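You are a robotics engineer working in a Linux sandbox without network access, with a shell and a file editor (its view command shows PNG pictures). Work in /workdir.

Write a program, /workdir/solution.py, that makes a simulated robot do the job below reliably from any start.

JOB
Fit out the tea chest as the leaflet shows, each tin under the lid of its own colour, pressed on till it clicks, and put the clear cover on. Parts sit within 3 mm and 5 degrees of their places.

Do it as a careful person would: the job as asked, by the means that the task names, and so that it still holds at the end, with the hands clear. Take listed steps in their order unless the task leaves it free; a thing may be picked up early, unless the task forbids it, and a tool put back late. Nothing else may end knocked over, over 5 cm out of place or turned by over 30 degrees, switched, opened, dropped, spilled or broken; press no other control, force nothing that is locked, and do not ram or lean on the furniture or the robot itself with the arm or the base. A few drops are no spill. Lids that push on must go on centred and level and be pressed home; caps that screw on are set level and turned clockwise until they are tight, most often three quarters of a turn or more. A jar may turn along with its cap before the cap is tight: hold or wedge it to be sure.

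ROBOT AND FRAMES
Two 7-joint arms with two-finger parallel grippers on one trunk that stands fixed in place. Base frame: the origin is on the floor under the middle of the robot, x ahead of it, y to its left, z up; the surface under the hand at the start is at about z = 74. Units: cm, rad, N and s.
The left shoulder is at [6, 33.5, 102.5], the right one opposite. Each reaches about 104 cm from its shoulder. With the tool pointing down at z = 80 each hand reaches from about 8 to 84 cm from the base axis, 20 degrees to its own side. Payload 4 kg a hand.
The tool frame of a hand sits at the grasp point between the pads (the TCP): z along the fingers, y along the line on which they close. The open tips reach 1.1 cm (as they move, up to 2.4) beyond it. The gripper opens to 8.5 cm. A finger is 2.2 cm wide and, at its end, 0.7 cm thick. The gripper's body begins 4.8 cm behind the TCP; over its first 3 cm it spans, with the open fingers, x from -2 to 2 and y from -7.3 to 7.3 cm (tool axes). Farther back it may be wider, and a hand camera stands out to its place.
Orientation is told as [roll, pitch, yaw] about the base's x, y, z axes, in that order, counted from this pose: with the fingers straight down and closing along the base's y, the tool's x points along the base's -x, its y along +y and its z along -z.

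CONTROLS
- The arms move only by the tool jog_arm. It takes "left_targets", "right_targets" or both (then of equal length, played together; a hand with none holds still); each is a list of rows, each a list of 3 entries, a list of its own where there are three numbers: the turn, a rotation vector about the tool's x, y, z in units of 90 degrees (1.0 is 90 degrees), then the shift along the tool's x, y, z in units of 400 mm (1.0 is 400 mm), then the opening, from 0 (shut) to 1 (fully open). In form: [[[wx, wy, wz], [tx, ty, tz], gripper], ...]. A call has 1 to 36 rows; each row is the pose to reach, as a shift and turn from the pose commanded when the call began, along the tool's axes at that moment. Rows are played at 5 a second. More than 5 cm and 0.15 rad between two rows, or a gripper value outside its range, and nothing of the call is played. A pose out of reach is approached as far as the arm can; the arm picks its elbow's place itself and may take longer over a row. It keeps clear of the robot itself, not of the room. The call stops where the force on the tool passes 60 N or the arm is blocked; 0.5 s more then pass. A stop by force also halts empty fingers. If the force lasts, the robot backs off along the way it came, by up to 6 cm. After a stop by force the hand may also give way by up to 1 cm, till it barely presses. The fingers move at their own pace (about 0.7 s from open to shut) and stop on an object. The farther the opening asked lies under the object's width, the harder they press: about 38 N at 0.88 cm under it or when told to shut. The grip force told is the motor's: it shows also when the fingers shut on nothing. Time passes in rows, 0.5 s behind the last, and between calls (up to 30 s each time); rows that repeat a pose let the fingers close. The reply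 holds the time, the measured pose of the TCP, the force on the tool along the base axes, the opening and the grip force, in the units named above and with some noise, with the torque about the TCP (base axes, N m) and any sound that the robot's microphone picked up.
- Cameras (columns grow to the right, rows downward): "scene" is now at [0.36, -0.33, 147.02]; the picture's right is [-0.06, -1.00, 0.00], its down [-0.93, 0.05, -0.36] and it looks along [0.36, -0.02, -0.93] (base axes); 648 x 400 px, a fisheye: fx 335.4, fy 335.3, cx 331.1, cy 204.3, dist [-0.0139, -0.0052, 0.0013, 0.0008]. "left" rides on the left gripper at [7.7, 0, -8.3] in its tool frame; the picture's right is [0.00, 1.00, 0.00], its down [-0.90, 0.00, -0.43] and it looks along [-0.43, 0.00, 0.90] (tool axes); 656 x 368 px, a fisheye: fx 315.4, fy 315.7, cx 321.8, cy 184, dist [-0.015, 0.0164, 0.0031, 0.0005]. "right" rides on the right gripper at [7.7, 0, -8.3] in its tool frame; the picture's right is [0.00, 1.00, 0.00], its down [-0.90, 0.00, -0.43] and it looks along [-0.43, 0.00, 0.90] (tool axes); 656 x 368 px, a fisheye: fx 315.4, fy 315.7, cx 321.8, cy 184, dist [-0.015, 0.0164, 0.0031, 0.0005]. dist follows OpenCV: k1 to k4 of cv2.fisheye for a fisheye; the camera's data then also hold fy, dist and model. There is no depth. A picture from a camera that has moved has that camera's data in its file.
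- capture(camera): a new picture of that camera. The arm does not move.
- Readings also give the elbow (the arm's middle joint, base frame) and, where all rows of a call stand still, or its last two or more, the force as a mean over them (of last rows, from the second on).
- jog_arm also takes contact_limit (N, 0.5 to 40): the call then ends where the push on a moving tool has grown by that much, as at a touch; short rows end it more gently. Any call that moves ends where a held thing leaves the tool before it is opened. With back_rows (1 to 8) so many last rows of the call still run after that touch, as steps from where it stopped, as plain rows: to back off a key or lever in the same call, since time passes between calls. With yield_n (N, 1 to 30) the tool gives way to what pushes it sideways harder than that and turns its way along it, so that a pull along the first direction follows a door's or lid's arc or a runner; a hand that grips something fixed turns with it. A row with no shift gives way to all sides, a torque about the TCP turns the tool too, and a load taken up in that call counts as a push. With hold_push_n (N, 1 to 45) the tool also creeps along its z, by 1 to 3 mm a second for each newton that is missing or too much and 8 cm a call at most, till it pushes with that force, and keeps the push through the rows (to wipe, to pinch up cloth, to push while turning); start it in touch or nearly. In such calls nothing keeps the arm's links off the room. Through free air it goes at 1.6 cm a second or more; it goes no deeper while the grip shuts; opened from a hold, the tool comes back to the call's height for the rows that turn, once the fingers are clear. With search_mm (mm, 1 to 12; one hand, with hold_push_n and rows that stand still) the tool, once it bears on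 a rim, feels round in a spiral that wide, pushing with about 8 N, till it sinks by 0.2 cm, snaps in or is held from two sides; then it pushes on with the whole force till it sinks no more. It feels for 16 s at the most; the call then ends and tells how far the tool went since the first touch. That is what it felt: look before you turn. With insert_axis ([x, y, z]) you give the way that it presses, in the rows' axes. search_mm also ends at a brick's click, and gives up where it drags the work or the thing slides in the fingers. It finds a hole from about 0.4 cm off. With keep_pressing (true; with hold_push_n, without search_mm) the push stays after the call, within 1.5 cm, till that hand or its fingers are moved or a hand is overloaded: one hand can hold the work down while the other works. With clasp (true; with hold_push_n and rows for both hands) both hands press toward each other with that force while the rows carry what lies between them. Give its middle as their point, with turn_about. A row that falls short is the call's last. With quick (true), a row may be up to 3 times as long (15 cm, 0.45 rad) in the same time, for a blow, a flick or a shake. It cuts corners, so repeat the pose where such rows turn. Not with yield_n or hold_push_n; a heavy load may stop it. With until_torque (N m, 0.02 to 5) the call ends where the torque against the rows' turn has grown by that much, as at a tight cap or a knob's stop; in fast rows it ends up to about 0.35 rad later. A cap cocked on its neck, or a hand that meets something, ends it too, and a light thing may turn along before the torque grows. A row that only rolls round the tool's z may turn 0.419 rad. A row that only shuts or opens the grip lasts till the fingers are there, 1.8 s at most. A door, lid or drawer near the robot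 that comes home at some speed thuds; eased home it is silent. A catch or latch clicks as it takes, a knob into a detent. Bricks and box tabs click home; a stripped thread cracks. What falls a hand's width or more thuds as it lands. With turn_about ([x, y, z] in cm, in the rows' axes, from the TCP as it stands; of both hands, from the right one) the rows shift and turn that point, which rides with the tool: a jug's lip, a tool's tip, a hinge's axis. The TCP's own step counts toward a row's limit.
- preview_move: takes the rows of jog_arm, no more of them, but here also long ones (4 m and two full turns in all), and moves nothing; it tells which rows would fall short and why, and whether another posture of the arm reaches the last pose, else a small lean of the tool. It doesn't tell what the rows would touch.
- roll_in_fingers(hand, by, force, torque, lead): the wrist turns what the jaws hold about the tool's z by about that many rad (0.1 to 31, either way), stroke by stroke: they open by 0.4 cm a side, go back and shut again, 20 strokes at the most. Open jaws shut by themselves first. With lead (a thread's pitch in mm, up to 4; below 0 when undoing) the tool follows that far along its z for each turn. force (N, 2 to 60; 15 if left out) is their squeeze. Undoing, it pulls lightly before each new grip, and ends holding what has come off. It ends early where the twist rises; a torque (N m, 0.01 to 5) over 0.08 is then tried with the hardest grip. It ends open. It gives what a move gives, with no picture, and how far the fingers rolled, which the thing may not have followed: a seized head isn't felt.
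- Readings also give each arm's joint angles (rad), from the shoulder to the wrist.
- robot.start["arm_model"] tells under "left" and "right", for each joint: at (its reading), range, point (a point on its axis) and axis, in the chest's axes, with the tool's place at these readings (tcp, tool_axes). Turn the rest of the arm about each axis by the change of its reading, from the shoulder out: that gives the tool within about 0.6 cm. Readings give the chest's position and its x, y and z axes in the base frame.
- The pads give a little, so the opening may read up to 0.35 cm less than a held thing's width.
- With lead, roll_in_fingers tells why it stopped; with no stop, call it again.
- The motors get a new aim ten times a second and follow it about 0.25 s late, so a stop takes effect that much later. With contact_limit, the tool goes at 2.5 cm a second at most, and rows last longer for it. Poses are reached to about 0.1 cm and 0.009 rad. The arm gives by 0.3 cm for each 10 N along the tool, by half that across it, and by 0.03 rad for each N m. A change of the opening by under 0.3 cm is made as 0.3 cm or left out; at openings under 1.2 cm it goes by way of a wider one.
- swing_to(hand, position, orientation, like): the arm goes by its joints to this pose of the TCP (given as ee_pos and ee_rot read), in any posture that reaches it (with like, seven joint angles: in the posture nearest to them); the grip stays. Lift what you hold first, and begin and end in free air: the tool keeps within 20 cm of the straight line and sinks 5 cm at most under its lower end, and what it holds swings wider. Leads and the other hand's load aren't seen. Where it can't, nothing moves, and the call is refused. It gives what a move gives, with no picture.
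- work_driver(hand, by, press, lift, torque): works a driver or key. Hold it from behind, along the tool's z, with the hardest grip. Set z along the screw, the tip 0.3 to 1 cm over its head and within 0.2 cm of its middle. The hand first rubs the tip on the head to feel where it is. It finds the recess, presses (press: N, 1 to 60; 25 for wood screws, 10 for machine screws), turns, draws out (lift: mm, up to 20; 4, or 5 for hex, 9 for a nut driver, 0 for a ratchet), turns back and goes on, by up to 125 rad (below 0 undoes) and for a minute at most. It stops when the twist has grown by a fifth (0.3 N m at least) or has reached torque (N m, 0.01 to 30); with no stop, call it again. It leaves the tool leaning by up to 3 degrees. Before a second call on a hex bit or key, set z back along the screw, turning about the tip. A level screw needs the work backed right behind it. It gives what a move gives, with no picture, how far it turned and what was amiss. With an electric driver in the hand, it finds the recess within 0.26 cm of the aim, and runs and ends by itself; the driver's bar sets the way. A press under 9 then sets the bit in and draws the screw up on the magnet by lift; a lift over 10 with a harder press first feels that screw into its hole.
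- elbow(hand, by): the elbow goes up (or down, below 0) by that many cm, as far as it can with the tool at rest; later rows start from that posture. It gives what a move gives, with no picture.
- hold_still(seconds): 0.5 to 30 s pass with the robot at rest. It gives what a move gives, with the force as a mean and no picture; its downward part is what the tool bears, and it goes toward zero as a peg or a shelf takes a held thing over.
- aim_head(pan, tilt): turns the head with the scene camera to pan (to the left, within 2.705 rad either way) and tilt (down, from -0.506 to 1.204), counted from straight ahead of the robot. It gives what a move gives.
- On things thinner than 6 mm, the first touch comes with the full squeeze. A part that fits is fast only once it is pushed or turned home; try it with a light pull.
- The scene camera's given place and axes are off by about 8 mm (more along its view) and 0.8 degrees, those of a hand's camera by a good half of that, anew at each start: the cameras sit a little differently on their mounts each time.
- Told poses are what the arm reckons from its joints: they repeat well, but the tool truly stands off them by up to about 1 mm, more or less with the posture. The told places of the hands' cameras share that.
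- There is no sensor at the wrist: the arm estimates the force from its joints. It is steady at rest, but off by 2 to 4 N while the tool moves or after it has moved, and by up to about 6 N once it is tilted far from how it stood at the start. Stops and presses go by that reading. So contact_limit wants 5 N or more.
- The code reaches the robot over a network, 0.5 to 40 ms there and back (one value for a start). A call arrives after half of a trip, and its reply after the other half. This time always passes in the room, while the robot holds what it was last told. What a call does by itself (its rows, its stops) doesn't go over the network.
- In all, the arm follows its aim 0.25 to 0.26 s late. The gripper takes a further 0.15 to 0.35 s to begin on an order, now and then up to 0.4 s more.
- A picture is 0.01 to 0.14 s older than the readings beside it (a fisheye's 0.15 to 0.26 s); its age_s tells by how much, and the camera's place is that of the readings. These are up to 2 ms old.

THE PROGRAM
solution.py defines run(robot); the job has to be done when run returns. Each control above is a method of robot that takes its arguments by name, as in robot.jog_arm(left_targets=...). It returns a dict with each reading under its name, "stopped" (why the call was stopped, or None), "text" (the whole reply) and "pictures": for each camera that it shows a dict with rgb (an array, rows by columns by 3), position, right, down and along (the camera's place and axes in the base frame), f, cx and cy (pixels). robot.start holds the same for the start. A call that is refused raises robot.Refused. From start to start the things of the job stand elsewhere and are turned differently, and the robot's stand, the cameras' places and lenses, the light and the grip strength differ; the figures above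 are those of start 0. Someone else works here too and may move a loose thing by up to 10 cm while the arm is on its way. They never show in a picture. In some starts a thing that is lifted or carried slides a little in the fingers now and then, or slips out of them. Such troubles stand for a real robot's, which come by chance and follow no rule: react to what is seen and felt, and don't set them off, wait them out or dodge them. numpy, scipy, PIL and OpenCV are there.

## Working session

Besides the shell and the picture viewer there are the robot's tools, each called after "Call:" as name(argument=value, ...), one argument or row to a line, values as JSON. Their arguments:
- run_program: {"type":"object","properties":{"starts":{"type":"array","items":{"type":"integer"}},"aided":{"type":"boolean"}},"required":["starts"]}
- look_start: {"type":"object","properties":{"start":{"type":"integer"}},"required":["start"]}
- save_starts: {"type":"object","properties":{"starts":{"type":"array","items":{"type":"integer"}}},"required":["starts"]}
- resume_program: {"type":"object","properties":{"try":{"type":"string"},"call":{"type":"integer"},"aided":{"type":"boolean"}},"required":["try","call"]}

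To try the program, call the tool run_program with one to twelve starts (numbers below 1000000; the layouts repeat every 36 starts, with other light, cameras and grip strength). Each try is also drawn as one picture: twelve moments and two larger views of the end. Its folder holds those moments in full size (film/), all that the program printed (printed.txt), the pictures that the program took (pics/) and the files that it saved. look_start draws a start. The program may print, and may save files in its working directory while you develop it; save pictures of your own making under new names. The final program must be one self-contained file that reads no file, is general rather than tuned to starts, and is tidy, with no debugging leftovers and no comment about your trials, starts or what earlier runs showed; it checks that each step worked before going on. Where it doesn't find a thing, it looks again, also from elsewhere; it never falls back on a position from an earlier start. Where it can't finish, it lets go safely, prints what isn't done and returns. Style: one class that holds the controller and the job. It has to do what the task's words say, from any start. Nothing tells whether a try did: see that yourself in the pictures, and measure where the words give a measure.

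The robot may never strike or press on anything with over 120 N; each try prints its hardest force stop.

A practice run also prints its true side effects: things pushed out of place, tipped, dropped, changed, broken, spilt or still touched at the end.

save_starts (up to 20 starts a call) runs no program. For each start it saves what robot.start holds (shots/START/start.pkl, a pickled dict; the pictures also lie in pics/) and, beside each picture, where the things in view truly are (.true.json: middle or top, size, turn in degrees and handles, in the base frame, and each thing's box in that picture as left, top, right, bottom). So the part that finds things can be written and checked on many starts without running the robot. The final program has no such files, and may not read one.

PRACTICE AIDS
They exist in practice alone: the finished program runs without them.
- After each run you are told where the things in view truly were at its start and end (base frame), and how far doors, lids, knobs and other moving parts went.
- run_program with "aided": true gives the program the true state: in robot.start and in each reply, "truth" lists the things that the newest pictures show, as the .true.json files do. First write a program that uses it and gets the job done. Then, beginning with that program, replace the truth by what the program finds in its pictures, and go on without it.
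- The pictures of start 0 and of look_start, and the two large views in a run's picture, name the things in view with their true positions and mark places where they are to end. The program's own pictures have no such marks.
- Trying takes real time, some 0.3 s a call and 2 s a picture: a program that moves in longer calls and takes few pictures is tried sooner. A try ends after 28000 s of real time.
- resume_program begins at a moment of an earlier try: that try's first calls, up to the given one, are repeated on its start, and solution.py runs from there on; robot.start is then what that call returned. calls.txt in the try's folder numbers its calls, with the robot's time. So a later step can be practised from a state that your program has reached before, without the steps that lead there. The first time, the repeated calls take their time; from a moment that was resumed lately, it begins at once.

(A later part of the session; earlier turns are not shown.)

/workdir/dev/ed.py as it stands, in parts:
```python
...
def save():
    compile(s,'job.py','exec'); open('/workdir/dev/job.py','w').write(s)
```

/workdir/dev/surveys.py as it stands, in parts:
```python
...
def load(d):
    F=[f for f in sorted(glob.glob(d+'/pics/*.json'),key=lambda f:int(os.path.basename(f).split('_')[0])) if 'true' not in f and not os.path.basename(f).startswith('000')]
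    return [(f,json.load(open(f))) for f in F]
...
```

View /tmp/end057.png

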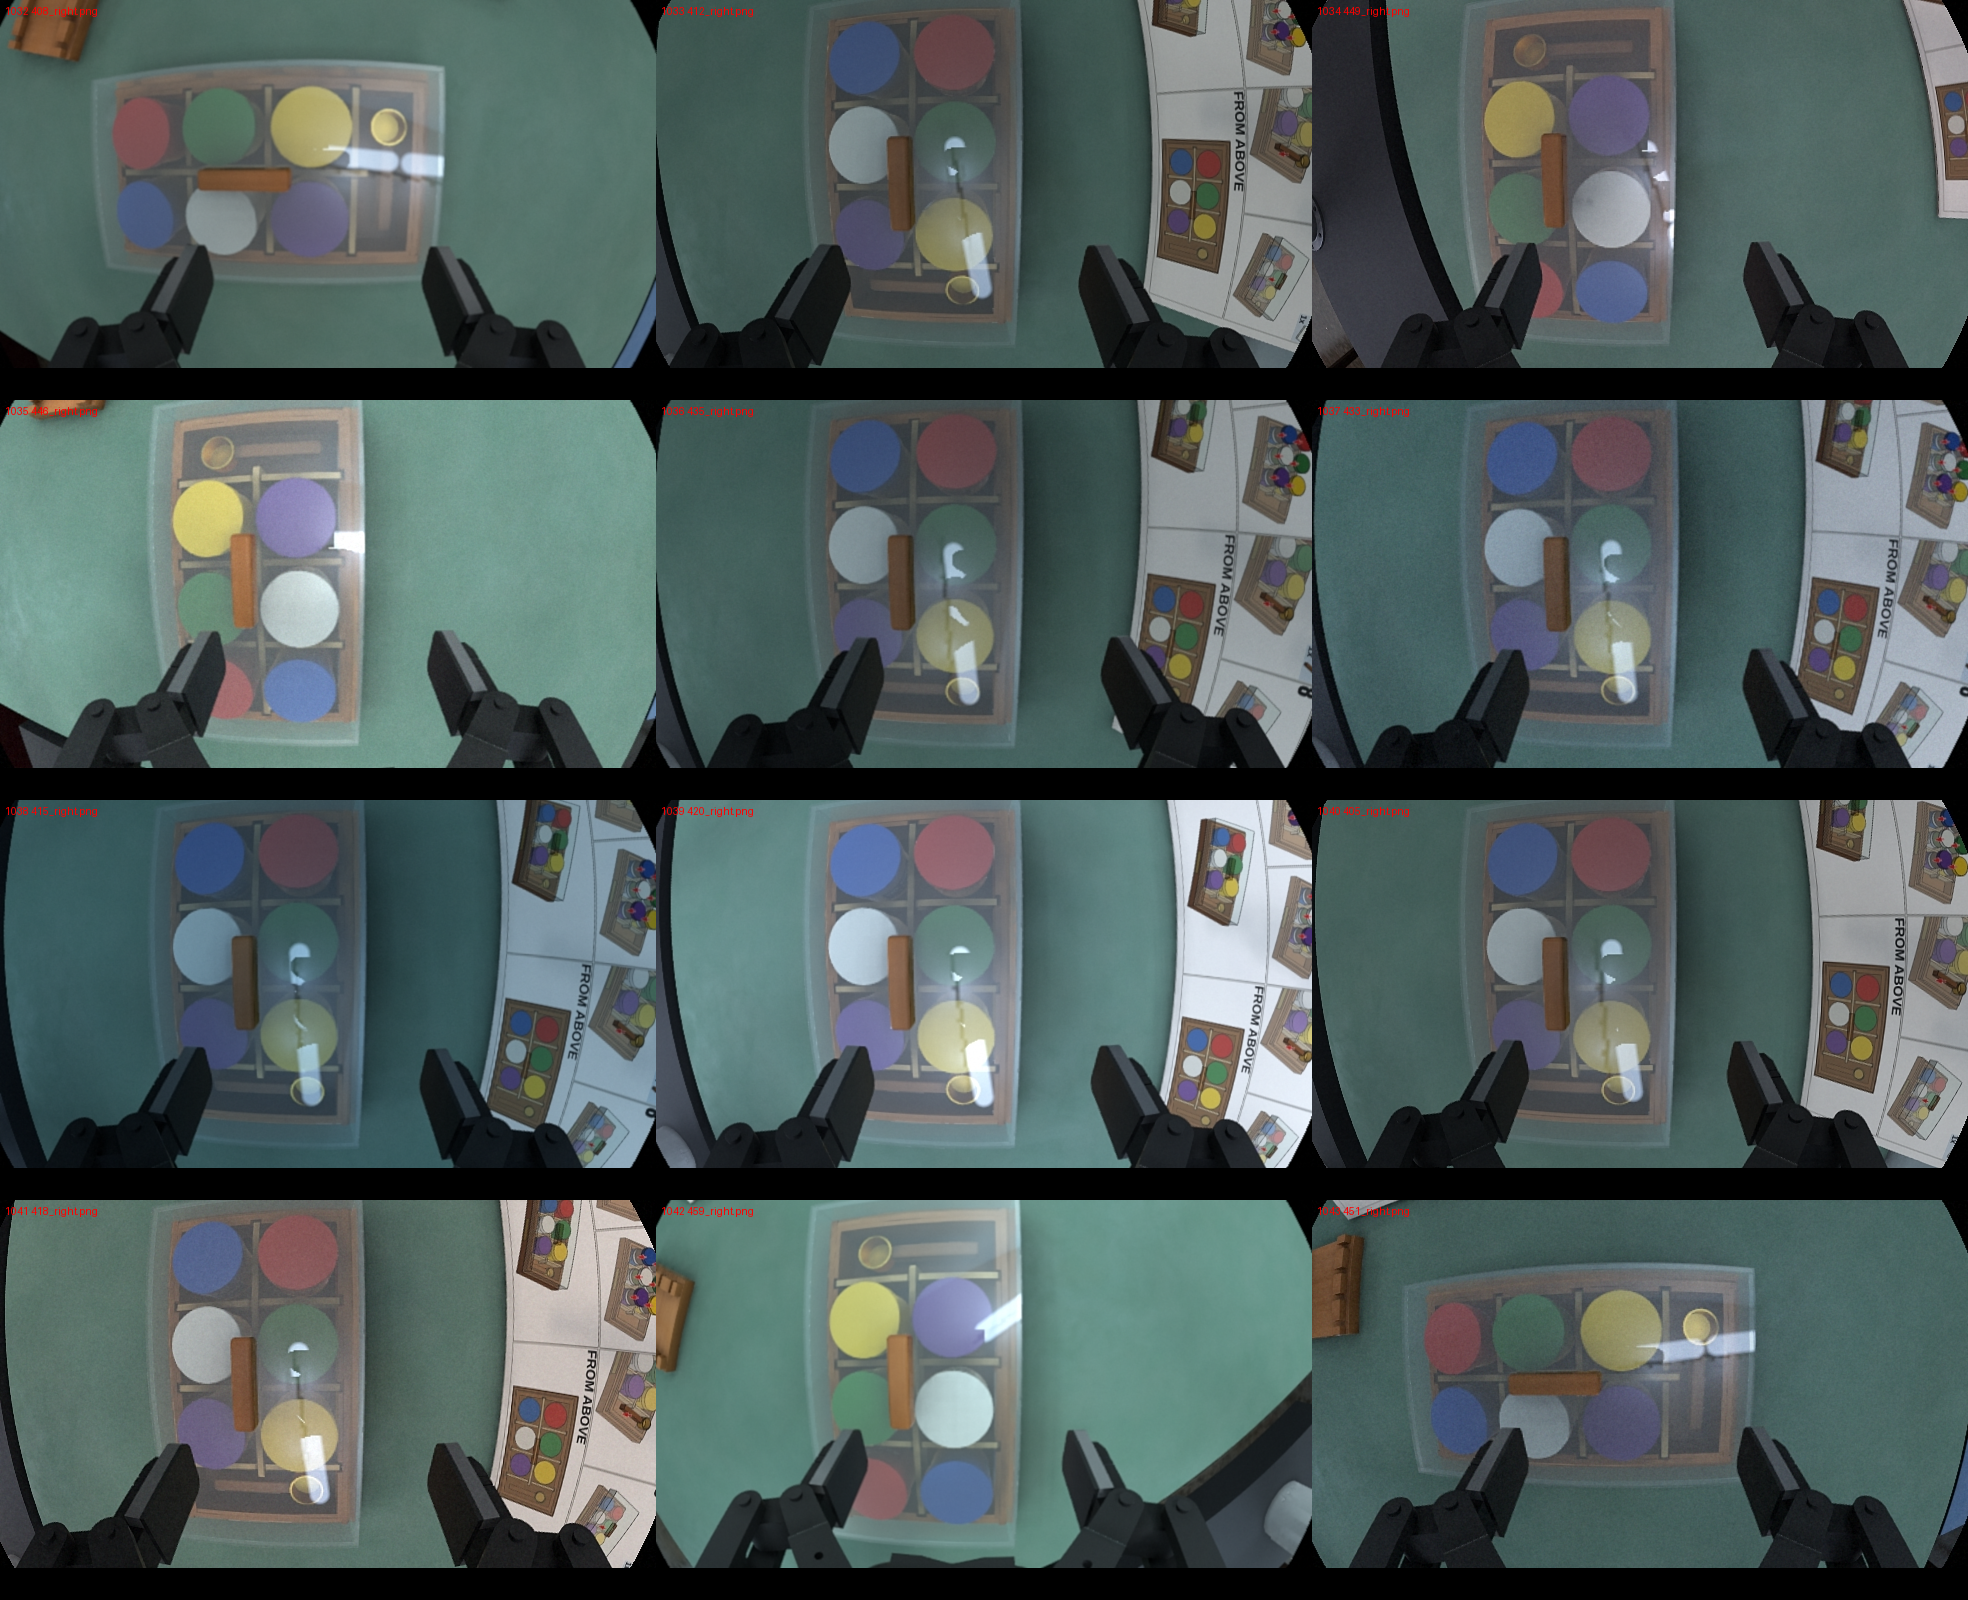

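```bash
cd /workdir && python3 - <<'EOF'
import glob,os
from PIL import Image, ImageDraw
d='runs/057_start1034/pics/'
names=['214_left','222_left','224_left','226_left','235_left','237_left','239_left','242_left','244_left','251_left','257_left','259_left']
w,h=656,368
S=Image.new('RGB',(w*3,h*4))
for i,n in enumerate(names):
    im=Image.open(d+n+'.png').convert('RGB'); ImageDraw.Draw(im).text((5,5),n,fill=(255,0,0))
    S.paste(im,((i%3)*w,(i//3)*h))
S.save('/tmp/s1034.png')
EOF
sed -n '212,246p' runs/057_start1034/calls.txt | cut -c1-200
```

```text
212 405.4 s jog_arm
213 409.4 s jog_arm
214 409.4 s capture
215 410.7 s jog_arm
216 413.5 s jog_arm
217 415.2 s jog_arm
218 416.4 s jog_arm
219 418.2 s jog_arm
220 418.2 s capture
221 420.0 s jog_arm
222 420.0 s capture
223 425.8 s jog_arm
224 428.1 s jog_arm
225 428.2 s capture
226 431.5 s jog_arm
227 432.8 s jog_arm
228 434.4 s jog_arm
229 435.5 s jog_arm
230 440.1 s jog_arm
231 440.1 s capture
232 441.8 s jog_arm
233 443.5 s jog_arm
234 444.8 s jog_arm
235 446.0 s jog_arm
236 447.7 s jog_arm
237 448.9 s jog_arm
238 452.4 s jog_arm
239 453.9 s jog_arm
240 455.8 s jog_arm
241 455.9 s capture
242 458.0 s jog_arm
243 458.0 s capture
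244 463.9 s jog_arm
245 463.9 s capture
246 467.2 s jog_arm
```

View /tmp/s1034.png

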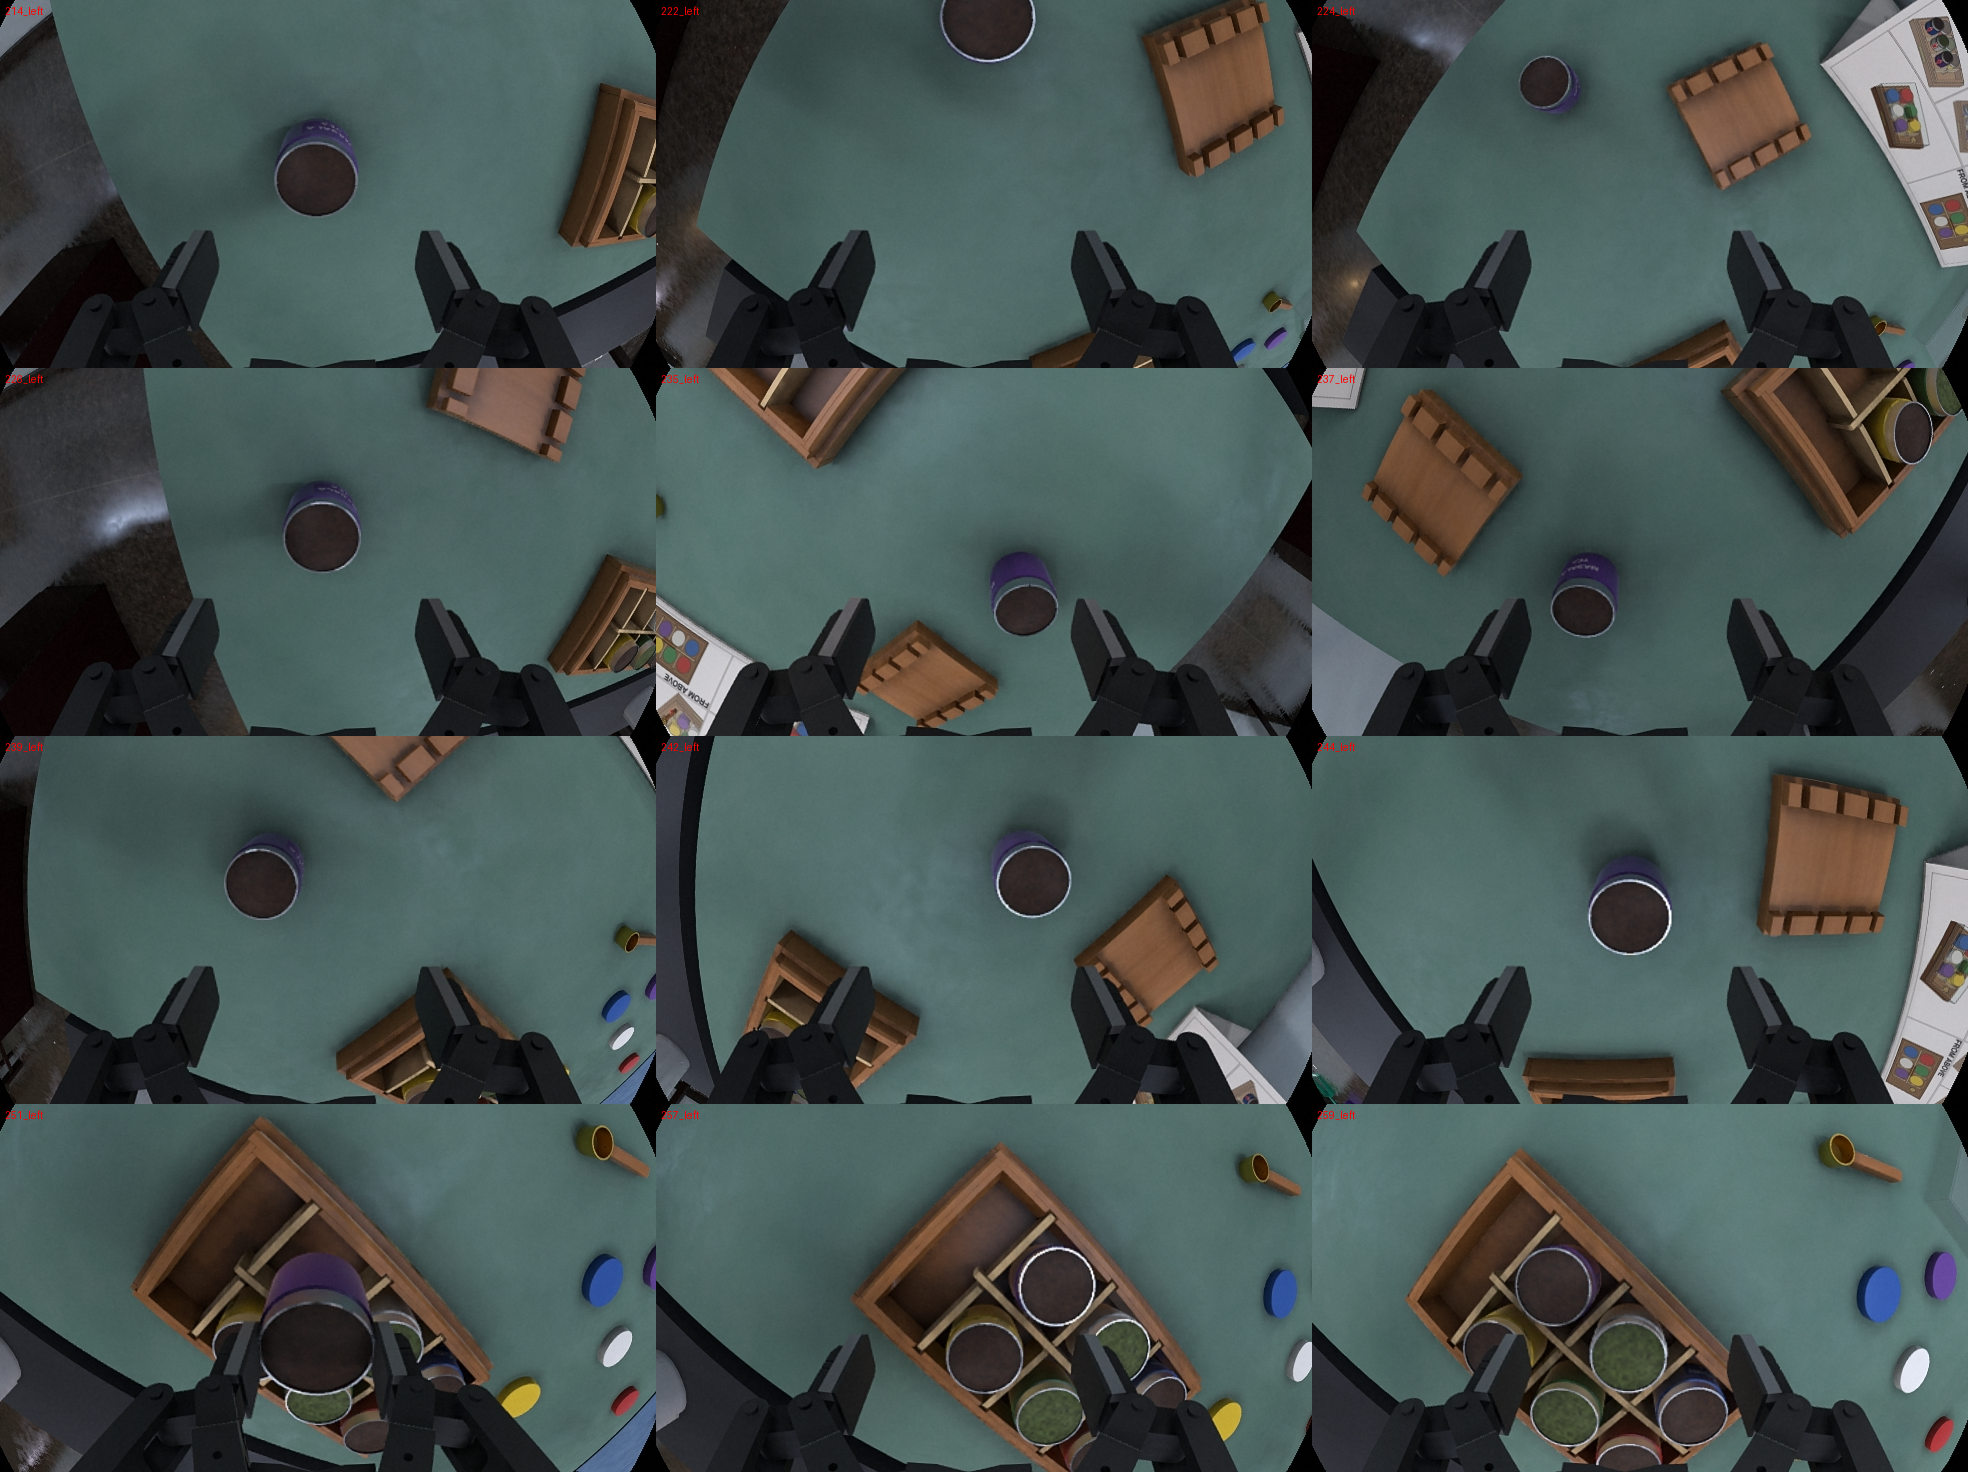

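```bash
cd /workdir && for d in runs/057_start*; do echo -n "$d calls "; wc -l < $d/calls.txt; done; sed -n '218,250p' runs/057_start1034/calls.txt | tr '\n' ';'; echo; grep -n "def " solution.py | sed -n 1,200p | tr '\n' ' ' | cut -c1-9000
```

```text
runs/057_start1032 calls 363
runs/057_start1033 calls 367
runs/057_start1034 calls 402
runs/057_start1035 calls 399
runs/057_start1036 calls 389
runs/057_start1037 calls 386
runs/057_start1038 calls 371
runs/057_start1039 calls 375
runs/057_start1040 calls 360
runs/057_start1041 calls 373
runs/057_start1042 calls 411
runs/057_start1043 calls 403
218 416.4 s jog_arm;219 418.2 s jog_arm;220 418.2 s capture;221 420.0 s jog_arm;222 420.0 s capture;223 425.8 s jog_arm;224 428.1 s jog_arm;225 428.2 s capture;226 431.5 s jog_arm;227 432.8 s jog_arm;228 434.4 s jog_arm;229 435.5 s jog_arm;230 440.1 s jog_arm;231 440.1 s capture;232 441.8 s jog_arm;233 443.5 s jog_arm;234 444.8 s jog_arm;235 446.0 s jog_arm;236 447.7 s jog_arm;237 448.9 s jog_arm;238 452.4 s jog_arm;239 453.9 s jog_arm;240 455.8 s jog_arm;241 455.9 s capture;242 458.0 s jog_arm;243 458.0 s capture;244 463.9 s jog_arm;245 463.9 s capture;246 467.2 s jog_arm;247 468.5 s jog_arm;248 469.9 s jog_arm;249 471.2 s jog_arm;250 476.5 s jog_arm;
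117:    def __init__(self, robot): 139:    def thing(self, kind, colour=None, home=()): 149:    def frame(x=0.0, y=0.0, z=0.0, yaw=0.0, pitch=0.0, roll=0.0): 156:    def figures(pose): 162:    def apply(pose, points): 165:    def turned(self, pose, point, *angles): 169:    def raised(self, pose, by): 173:    def tip(width): 177:    def hand_solids(self, width): 185:    def hand_points(self, width): 199:    def skin(solids, spacing): 201:        def steps(half): 221:    def opaque(thing): 225:    def middle(self, thing): 229:    def known(self, but): 234:    def scenery(self, but): 237:    def clearance(self, points, scenery): 250:    def sight(self, eye, points, scenery): 271:    def hidden(self, eye, points, scenery): 276:    def look(self, camera): 280:    def view_of(self, camera, picture): 293:    def past_load(self, view): 300:    def project(view, points, pose=None): 311:    def inside(view, pixels, margin): 318:    def sample(image, pixels): 324:    def colour_shares(self, view): 350:    def marks(self, thing): 355:        def grid(xs, ys, zs): 358:        def ring(radius, z, span=PI, x=0.0, n=12): 362:        def border(a, b, z, n=5): 399:    def match(self, view, marks, places): 414:    def spots(self, step, near=None, within=0.0): 424:    def off_plumb(view, spots): 428:    def search(self, view, thing, near=None, within=13.0): 440:        def rate(places, groups): 445:        def vacant(spots): 479:    def paints(thing): 487:    def depths(self, view, scenery): 499:    def evidence(self, view, part): 519:    def agreement(self, clues, skin, turns, places, blur): 536:    def intrusion(self, part, near): 543:    def search_fallen(self, views, part, near=None, within=20.0): 581:    def lights(self, views, thing, points): 590:    def gap_contrast(self, views, thing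, pose): 597:    def hollowness(self, views, part, pose): 609:    def on_edges(self, views, part, pose): 617:    def settled(self, views, part, pose): 643:    def box_edges(eye, x, a, b, z, back, front, inward=False): 663:    def round_edges(eye, x, radius, z, back, front): 675:    def board_edges(self, eye, half): 684:    def outline(self, thing, eye): 717:    def trace(self, view, edges, pose, camera, reach): 745:    def fit(self, views, thing, pose, slack, reaches, pivot=None, mount_slack=0.0): 758:        def unpack(values): 763:        def misses(values): 806:    def fit_level(self, views, thing, pose, reaches=(9, 6, 4, 2.5, 2), rise=0.0): 814:    def tool(self, hand): 819:    def stance(pose): 825:    def posed(self, stance): 830:    def yaw(self, pose): 834:    def to_wrist(hand, pose): 839:    def bearing(hand, point): 843:    def forearm(self, hand, pose): 851:    def twist(self, hand, pose): 857:    def nearest(height): 863:    def strain(self, hand, pose): 874:    def jog(self, hand, poses, **options): 894:    def line(self, start, end, step, turn=0.0): 901:    def move(self, hand, pose, step=2.0, rest=0, **options): 904:    def bulk(self, hand): 911:    def leaflet_room(self, points): 916:    def off_leaflet(self, pose, points): 922:    def within_reach(self, hand, pose): 929:    def travel(self, hand, goal, rest=3): 931:        def aloft(pose): 950:    def set_opening(self, hand, width): 954:    def contorted(self, hand): 959:    def park(self, hand): 968:    def take_over(self, hand): 974:    def viewpoint(self, hand, target, yaw, distance, pitch=0.3): 986:    def look_at(self, hand, thing, distance, aside=0.0): 995:    def survey(self, hand, point, distance, aside=0): 1009:    def head_views(self, blinds=()): 1020:    def overview(self, things): 1035:    def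 note(self, thing, pose): 1051:    def calibrate(self, hand): 1071:    def locate(self, view, part): 1090:    def locate_neighbours(self, view, part): 1095:    def find(self, hand, thing): 1106:    def find_anywhere(self, hand, thing): 1113:    def find_fallen(self, part): 1141:    def grasps(self, part): 1156:    def homes(self, part): 1163:    def reach_cost(self, hand, pose, lift): 1166:    def plan(self, part, favoured=None): 1196:    def holds(self, hand): 1208:    def lookout(self, hand, part, pick, higher): 1217:    def approach(self, part): 1239:    def grab(self, part, plan, start=None): 1264:    def pick(self, part, plan, start=None): 1273:    def release(self, hand, pose): 1280:    def unhandiness(self, points, hands): 1286:    def free_place(self, hand, part, attitude, tried): 1306:    def put_down(self, hand): 1322:    def pinches(self, part): 1348:    def room(self, tools, points, scenery): 1354:    def surroundings(self, part): 1358:    def misses(part, pick): 1362:    def plan_fetch(self, part): 1403:    def sweeps(self, points, scenery): 1415:    def plan_shove(self, part): 1448:    def shove(self, part): 1460:    def plan_passing(self, giver, part, given): 1487:    def hand_over(self, giver, part, plan): 1502:    def recover(self, part): 1534:    def measure_grip(self, view, part): 1548:    def measure_chest(self, views): 1555:    def line_up(self, hand, part): 1557:        def effort(home): 1587:    def holding(self, part, pose, height=0.0, shift=0.0): 1591:    def height_over(self, part, pose): 1594:    def lower(self, part, target, depth): 1606:    def work_home(self, divider, target): 1614:    def touching(self, pose, point): 1619:    def press(self, hand, lid): 1633:    def place(self, hand, part): 1656:    def offset(self, views, part): 1668:    def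 find_caught(self, views, divider): 1679:    def adjust(self, part): 1694:    def hand_for_bay(self, pose): 1703:    def nudge(self, scoop, ahead): 1716:    def straighten(self, scoop, ahead): 1727:    def coax(self, scoop): 1743:    def check(self, part): 1770:    def inspect(self): 1782:    def bring(self, part): 1795:    def stand_down(self): 1805:    def install(self, part): 1823:    def take_stock(self): 1831:    def run(self): 1843:def run(robot): 
```

```bash
cd /workdir && sed -n '1239,1272p;1782,1842p' solution.py; python3 - <<'EOF'
import json,glob
d='runs/057_start1034/pics/'
for n in ['197_left','203_left','210_left','212_left','214_left','222_left','224_left','226_left','235_left','237_left','239_left','242_left','244_left','251_left','257_left']:
    j=json.load(open(d+n+'.json')); print(n,{k:j[k] for k in j if k in('position','along','time_s','age_s')})
EOF
grep -n capture runs/057_start1034/calls.txt | sed -n '44,66p' | tr '\n' ';'; echo; sed -n '186,222p' runs/057_start1034/calls.txt | tr '\n' ';'
```

```text
    def grab(self, part, plan, start=None):
        """Come to a part from `start`, or from above, and shut the fingers; gives whether it is held."""
        hand, grasp = plan.hand, plan.grasp
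        self.opening[hand] = plan.opening
        if start is None:
            top = part.pose[2, 3] + max(solid[6] for solid in SOLIDS[part.kind])
            start = self.raised(plan.pick, top + 1.2 - self.apply(plan.pick, self.bulk(hand))[:, 2].min())
        part.missed.append(plan.pick)
        if not self.travel(hand, start, rest=2):
            return False
        self.move(hand, plan.pick, step=0.5, contact_limit=10)
        if norm((self.tool(hand) - plan.pick)[:3, 3]) < 0.35:
            self.set_opening(hand, max(0, grasp.width - 1.0))
            width = self.state[hand + "_width"]
            if abs(width - grasp.width) < 0.4:
                part.grip = inv(grasp.pose)
                part.grip[[0, 2], 3] = (inv(self.tool(hand)) @ part.pose)[[0, 2], 3]
                part.grasp, part.hand, part.pose = grasp, hand, None
                part.racked, part.doubt, part.missed = False, None, []
                self.held[hand] = part
                return True
            self.set_opening(hand, max(plan.opening, width + 0.6))
        self.move(hand, start)
        return False

    def pick(self, part, plan, start=None):
        """Take the part and lift it; gives whether it came along. If not, it is sought where it was."""
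        before = part.pose, part.stage
        if self.grab(part, plan, start):
            self.move(plan.hand, self.within_reach(plan.hand, self.raised(self.tool(plan.hand), 2.0)), step=0.7)
        if not self.holds(plan.hand):
            part.pose, part.stage = before
        return self.held[plan.hand] is not None

    def bring(self, part):
        """Take an upright part to its place; if it does not get there, set it down on the table."""
        if part is self.cover:
            self.inspect()
        plan = self.approach(part)
        if plan and self.pick(part, plan):
            if part.grasp.direct:
                self.place(plan.hand, part)
            if self.holds(plan.hand):
                self.put_down(plan.hand)
        elif len(part.missed) % 3 == 2 and not part.racked:
            part.stage = "astray"

    def stand_down(self):
        """Set down whatever is held and take both hands out of the way."""
        for hand in sorted(SIDE, key=lambda hand: self.held[hand] is not None):
            try:
                if self.holds(hand):
                    self.put_down(hand)
                self.park(hand)
            except self.robot.Refused as trouble:
                print(f"The {hand} arm stays where it is:", trouble)

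    def install(self, part):
        """Get a part into its place, going on from wherever it ends up if it slips or jams."""
        for _ in range(30):
            try:
                if part.stage == "astray":
                    self.recover(part)
                elif part.stage == "ready":
                    self.bring(part)
                if part.stage == "placed":
                    self.check(part)
            except self.robot.Refused:
                self.stand_down()
            if part.stage in ("placed", "done"):
                return
            if any(self.held.values()):
                break
        raise RuntimeError(f"the {part.name} could not be put in its place")

    def take_stock(self):
        missing = self.overview([self.leaflet, self.chest, self.rack, *self.parts[4:]])
        if missing:
            raise RuntimeError("not found: " + ", ".join(t.name for t in missing))
        for hand in ("right", "left"):
            self.calibrate(hand)
        self.find("left", self.leaflet)

    def run(self):
        try:
            self.take_stock()
            for part in self.parts:
                self.install(part)
        except Exception as trouble:
            print("Stopped:", trouble)
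        self.stand_down()
        left = [part.name for part in self.parts if part.stage != "done"]
        print("Not done: " + ", ".join(left) if left else "The tea chest is fitted out.")


197_left {'position': [67.98, 3.55, 95.03], 'along': [-0.3916, 0.1807, -0.9022], 'age_s': 0.213}
203_left {'position': [43.45, -14.42, 95.13], 'along': [-0.2124, 0.3773, -0.9014], 'age_s': 0.209}
210_left {'position': [45.78, -7.61, 97.71], 'along': [-0.0763, 0.1264, -0.9891], 'age_s': 0.198}
212_left {'position': [37.12, -12.56, 97.7], 'along': [-0.0763, 0.127, -0.989], 'age_s': 0.205}
214_left {'position': [55.0, 31.43, 94.97], 'along': [-0.4174, 0.1023, -0.9029], 'age_s': 0.205}
222_left {'position': [53.24, 38.55, 95.02], 'along': [-0.311, -0.2944, -0.9037], 'age_s': 0.204}
224_left {'position': [56.61, 29.74, 105.93], 'along': [-0.1044, -0.0966, -0.9898], 'age_s': 0.184}
226_left {'position': [62.8, 38.79, 96.39], 'along': [-0.4375, 0.0329, -0.8986], 'age_s': 0.197}
235_left {'position': [40.04, 15.22, 97.26], 'along': [0.3761, 0.2103, -0.9025], 'age_s': 0.19}
237_left {'position': [53.69, 11.39, 97.22], 'along': [-0.2057, 0.3805, -0.9016], 'age_s': 0.187}
239_left {'position': [57.81, 25.0, 97.24], 'along': [-0.3875, -0.1931, -0.9015], 'age_s': 0.183}
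242_left {'position': [44.07, 29.41, 97.22], 'along': [0.187, -0.3864, -0.9032], 'age_s': 0.19}
244_left {'position': [52.83, 32.77, 95.01], 'along': [-0.137, -0.4052, -0.9039], 'age_s': 0.192}
251_left {'position': [48.23, 2.26, 95.23], 'along': [-0.3724, -0.2126, -0.9034], 'age_s': 0.212}
257_left {'position': [41.4, 4.46, 97.72], 'along': [-0.1298, -0.0662, -0.9894], 'age_s': 0.182}
163:163 310.2 s capture;165:165 315.2 s capture;171:171 325.4 s capture;177:177 334.2 s capture;179:179 336.0 s capture;181:181 341.3 s capture;188:188 353.1 s capture;190:190 355.4 s capture;192:192 359.6 s capture;200:200 373.9 s capture;202:202 377.5 s capture;204:204 381.1 s capture;206:206 384.8 s capture;208:208 398.8 s capture;214:214 409.4 s capture;220:220 418.2 s capture;222:222 420.0 s capture;225:225 428.2 s capture;231:231 440.1 s capture;241:241 455.9 s capture;243:243 458.0 s capture;245:245 463.9 s capture;251:251 476.6 s capture;
186 349.1 s jog_arm;187 353.1 s jog_arm;188 353.1 s capture;189 355.4 s jog_arm;190 355.4 s capture;191 359.6 s jog_arm;192 359.6 s capture;193 362.3 s jog_arm;194 363.6 s jog_arm;195 365.0 s jog_arm;196 366.1 s jog_arm;197 368.5 s jog_arm;198 369.4 s jog_arm;199 373.8 s jog_arm;200 373.9 s capture;201 377.4 s jog_arm;202 377.5 s capture;203 381.1 s jog_arm;204 381.1 s capture;205 384.7 s jog_arm;206 384.8 s capture;207 398.8 s jog_arm;208 398.8 s capture;209 401.4 s jog_arm;210 402.8 s jog_arm;211 404.3 s jog_arm;212 405.4 s jog_arm;213 409.4 s jog_arm;214 409.4 s capture;215 410.7 s jog_arm;216 413.5 s jog_arm;217 415.2 s jog_arm;218 416.4 s jog_arm;219 418.2 s jog_arm;220 418.2 s capture;221 420.0 s jog_arm;222 420.0 s capture;
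```

View /workdir/runs/057_start1034/film.png

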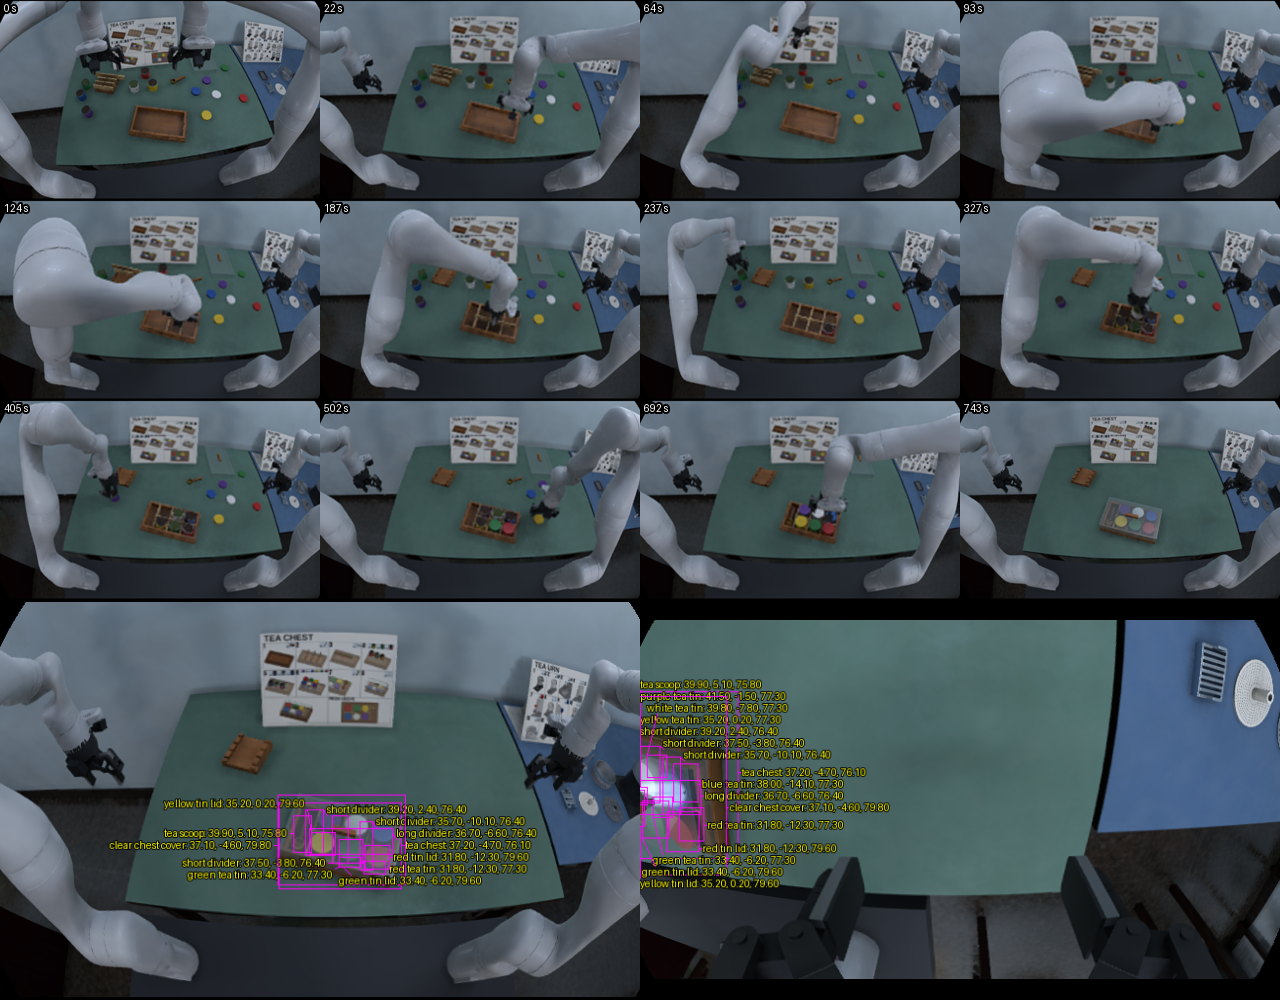

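```bash
cd /workdir && python3 - <<'EOF'
L=[l.split() for l in open('runs/057_start1034/calls.txt')]
for a,b in((181,188),(192,200),(208,214)):
    print([(L[i][3][:3],round(float(L[i][1])-float(L[i-1][1]),1)) for i in range(a,b)])
# look for a pick that was not followed by the usual picture over the chest, in all twelve tries
import glob
for d in sorted(glob.glob('runs/057_start*')):
    L=[l.split() for l in open(d+'/calls.txt')]
    print(d[-4:],'time',L[-1][1],'other calls',sorted({l[3] for l in L}))
EOF
cat dev/surveys.py; grep -n -i -E "truth|pickle|open\(|start [0-9]|trial|debug" solution.py; wc solution.py
```

```text
[('jog', 2.5), ('jog', 1.5), ('jog', 1.6), ('jog', 1.5), ('jog', 0.7), ('jog', 4.0), ('cap', 0.0)]
[('jog', 2.7), ('jog', 1.3), ('jog', 1.4), ('jog', 1.1), ('jog', 2.4), ('jog', 0.9), ('jog', 4.4), ('cap', 0.1)]
[('jog', 2.6), ('jog', 1.4), ('jog', 1.5), ('jog', 1.1), ('jog', 4.0), ('cap', 0.0)]
1032 time 656.0 other calls ['aim_head', 'capture', 'hold_still', 'jog_arm']
1033 time 665.4 other calls ['aim_head', 'capture', 'hold_still', 'jog_arm']
1034 time 742.8 other calls ['aim_head', 'capture', 'hold_still', 'jog_arm']
1035 time 716.1 other calls ['aim_head', 'capture', 'hold_still', 'jog_arm']
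1036 time 694.2 other calls ['aim_head', 'capture', 'hold_still', 'jog_arm']
1037 time 696.2 other calls ['aim_head', 'capture', 'hold_still', 'jog_arm']
1038 time 668.7 other calls ['aim_head', 'capture', 'hold_still', 'jog_arm']
1039 time 671.7 other calls ['aim_head', 'capture', 'hold_still', 'jog_arm']
1040 time 645.6 other calls ['aim_head', 'capture', 'hold_still', 'jog_arm']
1041 time 660.7 other calls ['aim_head', 'capture', 'hold_still', 'jog_arm']
1042 time 759.6 other calls ['aim_head', 'capture', 'hold_still', 'jog_arm']
1043 time 750.5 other calls ['aim_head', 'capture', 'hold_still', 'jog_arm']
import json,glob,os,sys,numpy as np
def load(d):
    F=[f for f in sorted(glob.glob(d+'/pics/*.json'),key=lambda f:int(os.path.basename(f).split('_')[0])) if 'true' not in f and not os.path.basename(f).startswith('000')]
    return [(f,json.load(open(f))) for f in F]
def surveys(d):
    L=load(d); out=[]; i=0
    yaw=[np.arctan2(j['right'][1],j['right'][0]) for f,j in L]; cam=[os.path.basename(f).split('_')[1][:-5] for f,j in L]
    while i<len(L)-3:
        st=[(yaw[k+1]-yaw[k]+np.pi)%(2*np.pi)-np.pi for k in range(i,i+3)]
        if len(set(cam[i:i+4]))==1 and cam[i]!='scene' and all(abs(abs(s)-1.55)<0.12 for s in st) and abs(sum(np.sign(st)))==3:
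            out.append((i,L[i:i+4])); i+=4
        else: i+=1
    return L,out,cam
if __name__=='__main__':
    for d in sorted(glob.glob(f'/workdir/runs/{sys.argv[1]}*')):
        L,S,cam=surveys(d)
        print(os.path.basename(d),len(L),'pics, head',cam.count('scene'),'surveys at',[(os.path.basename(g[0][0])[:-5],np.round(np.mean([np.array(j['position'])+24*np.array(j['along']) for f,j in g],0)[:2]).astype(int).tolist()) for i,g in S[2:]], 'swing' if 'swing' in open(d+'/calls.txt').read() else '')
91:TRIALS = {**{kind: ([(0, 0, 0), (0, 0, 3.4)], [0], [0], np.linspace(-1.5, 1.5, 11)) for kind in HALF_LENGTH},
611:        pivots, *angles = TRIALS[part.kind]
624:        if part.kind in TRIALS:
  1844  12662 103836 solution.py
```

```bash
cd /workdir && python3 - <<'EOF'
import glob
for d in sorted(glob.glob('runs/057_start*')):
    L=[l.split() for l in open(d+'/calls.txt')]
    out=[];n=0
    for l in L:
        if l[3]=='capture': out.append(n); n=0
        else: n+=1
    print(d[-4:],' '.join(map(str,out)))
EOF
sed -n '1196,1238p;1633,1655p;1743,1781p' solution.py
```

```text
1032 6 2 1 1 1 2 1 1 1 1 1 5 5 1 1 5 5 1 1 5 5 1 1 5 5 1 1 5 5 1 1 5 5 1 1 5 5 1 1 5 5 1 1 5 5 1 1 5 5 1 1 5 9 1 9 1 2 5 9 1 1 5 9 1 1 5 9 1 1 5 9 1 1 5 9 1 2 5 5 1 1 1 1 1 2 5 5 1
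1033 6 2 1 1 1 3 1 1 1 1 1 5 5 1 1 5 5 1 1 5 5 1 1 5 5 1 1 5 5 1 9 1 1 5 5 1 1 5 5 1 1 5 5 1 2 5 5 1 2 5 5 1 1 5 9 1 2 5 9 1 1 5 9 1 1 5 9 1 1 5 9 1 1 5 9 1 2 5 5 1 1 1 1 1 3 5 5 1
1034 6 2 1 1 1 3 1 1 1 1 1 5 5 1 1 5 5 1 1 1 1 5 5 1 1 6 5 1 2 5 5 1 2 5 5 1 1 5 5 1 1 5 5 1 1 5 5 1 1 6 1 1 7 1 1 1 1 5 5 1 2 5 9 1 1 5 9 1 1 5 9 1 1 5 9 1 1 5 1 1 1 5 5 9 1 1 5 9 1 1 5 5 1 1 1 1 1 1 5 5 1
1035 6 2 1 1 1 3 1 1 1 1 1 6 5 1 1 5 5 1 1 5 5 1 1 5 5 1 1 5 5 1 1 5 5 1 1 5 5 1 1 5 5 1 1 6 1 9 5 5 1 1 5 5 1 1 5 9 1 2 5 9 1 9 1 1 5 9 1 1 5 9 1 1 5 9 1 1 5 9 1 9 1 3 6 5 1 1 1 1 1 3 5 5 1
1036 6 2 1 1 1 2 1 1 1 1 1 5 5 1 1 5 5 1 1 5 5 1 1 5 5 1 1 5 5 1 1 5 5 1 1 5 5 1 1 5 5 1 9 1 2 5 5 1 2 5 5 1 2 5 9 1 1 5 9 1 1 5 9 1 1 5 9 1 1 5 9 1 9 1 1 5 9 1 9 1 2 5 5 1 1 1 1 1 2 5 5 1
1037 6 1 1 1 1 3 1 1 1 1 1 1 5 5 1 1 5 5 1 1 5 5 1 1 5 5 1 1 5 5 1 1 5 5 1 9 1 1 1 5 5 1 1 5 5 1 1 5 5 1 1 1 5 5 1 2 5 9 1 1 5 9 1 1 5 9 1 1 1 5 9 1 2 5 9 1 2 5 9 1 9 1 1 5 5 1 1 1 1 1 2 1 5 5 1
1038 6 1 1 1 1 3 1 1 1 1 1 5 5 1 1 5 5 1 1 6 5 5 1 1 5 5 1 1 5 5 1 1 5 5 1 9 1 1 5 5 1 1 5 5 1 1 5 5 1 1 5 5 1 2 5 9 1 1 5 9 1 1 5 9 1 1 5 9 1 1 5 9 1 1 5 9 1 2 5 5 1 1 1 1 1 3 5 5 1
1039 6 1 1 1 1 3 1 1 1 1 1 5 5 1 1 5 5 1 1 5 5 1 1 5 5 1 1 5 5 1 1 5 5 1 9 1 1 5 5 1 1 5 5 1 1 5 5 1 9 1 1 5 5 1 2 5 9 1 1 5 9 1 1 5 9 1 2 5 9 1 2 5 9 1 1 5 9 1 1 5 5 1 1 1 1 1 1 5 5 1
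1040 6 1 1 1 1 2 1 1 1 1 1 5 5 1 1 5 5 1 1 5 5 1 1 5 5 1 1 5 5 1 9 1 1 5 5 1 1 5 5 1 1 5 5 1 1 5 5 1 1 5 5 1 1 5 9 1 2 5 9 1 1 5 9 1 1 5 9 1 1 5 9 1 1 5 9 1 1 5 5 1 1 1 1 1 1 5 5 1
1041 6 2 1 1 1 2 1 1 1 1 1 5 5 1 1 5 5 1 1 5 5 1 1 5 5 1 1 5 5 1 1 5 5 1 1 5 5 1 1 5 5 1 1 5 5 1 1 5 5 1 2 5 9 1 1 5 9 1 9 1 1 5 9 1 1 5 9 1 9 1 1 5 9 1 1 5 9 1 1 5 5 1 1 1 1 1 1 5 5 1
1042 6 2 1 1 1 3 1 1 1 1 1 5 5 1 1 5 5 1 1 5 5 1 1 5 5 1 1 5 5 1 1 5 5 1 1 10 5 5 1 2 5 5 1 1 5 5 1 1 5 5 1 9 1 2 5 9 1 9 1 1 5 9 1 1 5 9 1 9 1 1 5 9 1 1 5 9 1 1 5 9 1 2 9 5 5 1 1 1 1 1 3 5 5 1
1043 6 1 1 1 1 3 1 1 1 1 1 5 5 1 1 5 5 1 1 5 5 1 1 5 5 1 1 5 5 1 2 5 5 1 2 10 5 5 1 2 5 5 1 1 5 5 1 1 5 5 1 9 1 2 5 9 1 1 5 9 1 1 5 9 1 9 1 1 5 9 1 1 5 9 1 1 5 9 1 1 1 1 2 5 5 1 6 1 1 1 1 1 1 5 5 1
    def holds(self, hand):
        """Whether the fingers still have their part; one that is gone is taken to lie below them."""
        part = self.held[hand]
        if part and abs(self.state[hand + "_width"] - part.grasp.width + 0.03) > 0.38:
            x, y = (self.tool(hand) @ part.grip)[:2, 3]
            part.pose, part.stage, self.held[hand] = self.frame(x, y, TABLE), "astray", None
            home = self.chest.pose @ part.home
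            if norm(home[:2, 3] - (x, y)) < {"scoop": 5, "short": 1, "long": 1}.get(part.kind, 0):
                part.pose, part.stage = home, "placed"
            self.move(hand, self.within_reach(hand, self.raised(self.tool(hand), 4)))
        return self.held[hand] is not None

    def lookout(self, hand, part, pick, higher):
        """A pose over this one from which the camera sees a divider from above, other parts from the side."""
        if part.kind in HALF_LENGTH:
            return self.viewpoint(hand, self.apply(part.pose, 3.4 * UP), self.yaw(pick), 21 + higher)
        away = self.frame(yaw=self.yaw(pick))[:3, 0]
        offset = (pick[:3, :3] @ CAMERA_PLACE) @ away
        pose = self.frame(*away * min(0, -7 - offset)) @ self.raised(pick, 6.5 + higher)
        return self.off_leaflet(self.within_reach(hand, pose), self.bulk(hand))

    def approach(self, part):
        """Bring a hand over the part and measure it; gives the plan to take it, or None."""
        plan = self.plan(part)
        for attempt in range(5):
            hand, expected = plan.hand, part.pose
            self.take_over(hand)
            self.opening[hand] = 8.5
            self.travel(hand, self.lookout(hand, part, plan.pick, 1.5 * attempt))
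            view = self.look(hand)
            found = self.locate(view, part)
            if found:
                self.locate_neighbours(view, part)
            elif part.racked:
                self.find_anywhere(hand, self.rack)
            elif part.kind in HALF_LENGTH or not self.find(hand, part):
                break
            plan = self.plan(part, hand)
            if found and plan.hand == hand and norm((part.pose - expected)[:3, 3]) < 3.5:
                return plan
        part.stage, part.racked = "astray", False
        return None

    def place(self, hand, part):
        """Carry the part to the chest and put it in; if it jams, take it out again."""
        target = self.line_up(hand, part)
        if target is None:
            return
        self.clicked = False
        self.lower(part, target, DEPTH[part.kind])
        if part.kind == "long":
            self.work_home(part, target)
        if not self.holds(hand):
            return
        if self.height_over(part, target) > JAMMED[part.kind]:
            self.move(hand, self.holding(part, target, DEPTH[part.kind] + 6), step=1.0)
            part.jams += 1
            if part.jams % 2 == 0:
                part.stage = "astray"
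            return
        self.release(hand, self.chest.pose @ part.home if part is self.scoop else target)
        part.fast = part.kind == "lid" and (self.press(hand, part) or self.press(hand, part))
        part.stage = "placed" if part.fast or part.kind != "lid" else "astray"

    # ---------------------------------------------------------------- checking

    def check(self, part):
        """See from two sides that a part sits in its place, and set it right if it is only shifted or caught."""
        self.take_over(part.hand)
        movable = part.kind in ROUND or part is self.scoop
        doubt, caught, seated, last = "unseen", False, False, 7 if part is self.scoop else 4
        for attempt in range(last + 1):
            views = [self.look_at(part.hand, part, 19 + attempt % 5, aside) for aside in (-5, 5)]
            if not self.measure_chest(views):
                self.find_anywhere(part.hand, self.chest)
                continue
            offset = self.offset(views, part)
            seated = offset and (offset[1] < SEATED or part.fast)
            if seated and offset[0] < (0.17 if movable and attempt < last - 1 else 0.3):
                part.stage = "done"
                return
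            doubt = "wrong" if offset else doubt
            caught = part.kind in HALF_LENGTH and attempt > 0 and self.find_caught(views, part)
            if caught and part.kind == "short":
                part.stage = "ready"
                return
            if attempt < last and (caught or seated and movable):
                (self.coax if part is self.scoop else self.adjust)(part)
        if caught or seated and part is self.scoop:
            raise RuntimeError(f"the {part.name} is stuck")
        if not part.fast:
            part.stage, part.doubt = "astray", doubt

    def inspect(self):
        """See that nothing in the chest was pushed off its place by what came after it."""
        views = self.survey(self.scoop.hand, self.apply(self.chest.pose, 4 * UP), 23, 6)
        chest_seen = self.measure_chest(views)
        for part in (*self.lids.values(), self.scoop):
            offset = self.offset(views, part) if chest_seen else None
            part.stage = "done" if offset and offset[0] < 0.22 and offset[1] < SEATED else "placed"
        for part in (*self.lids.values(), self.scoop):
            self.install(part)

    # ---------------------------------------------------------------- the job
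```

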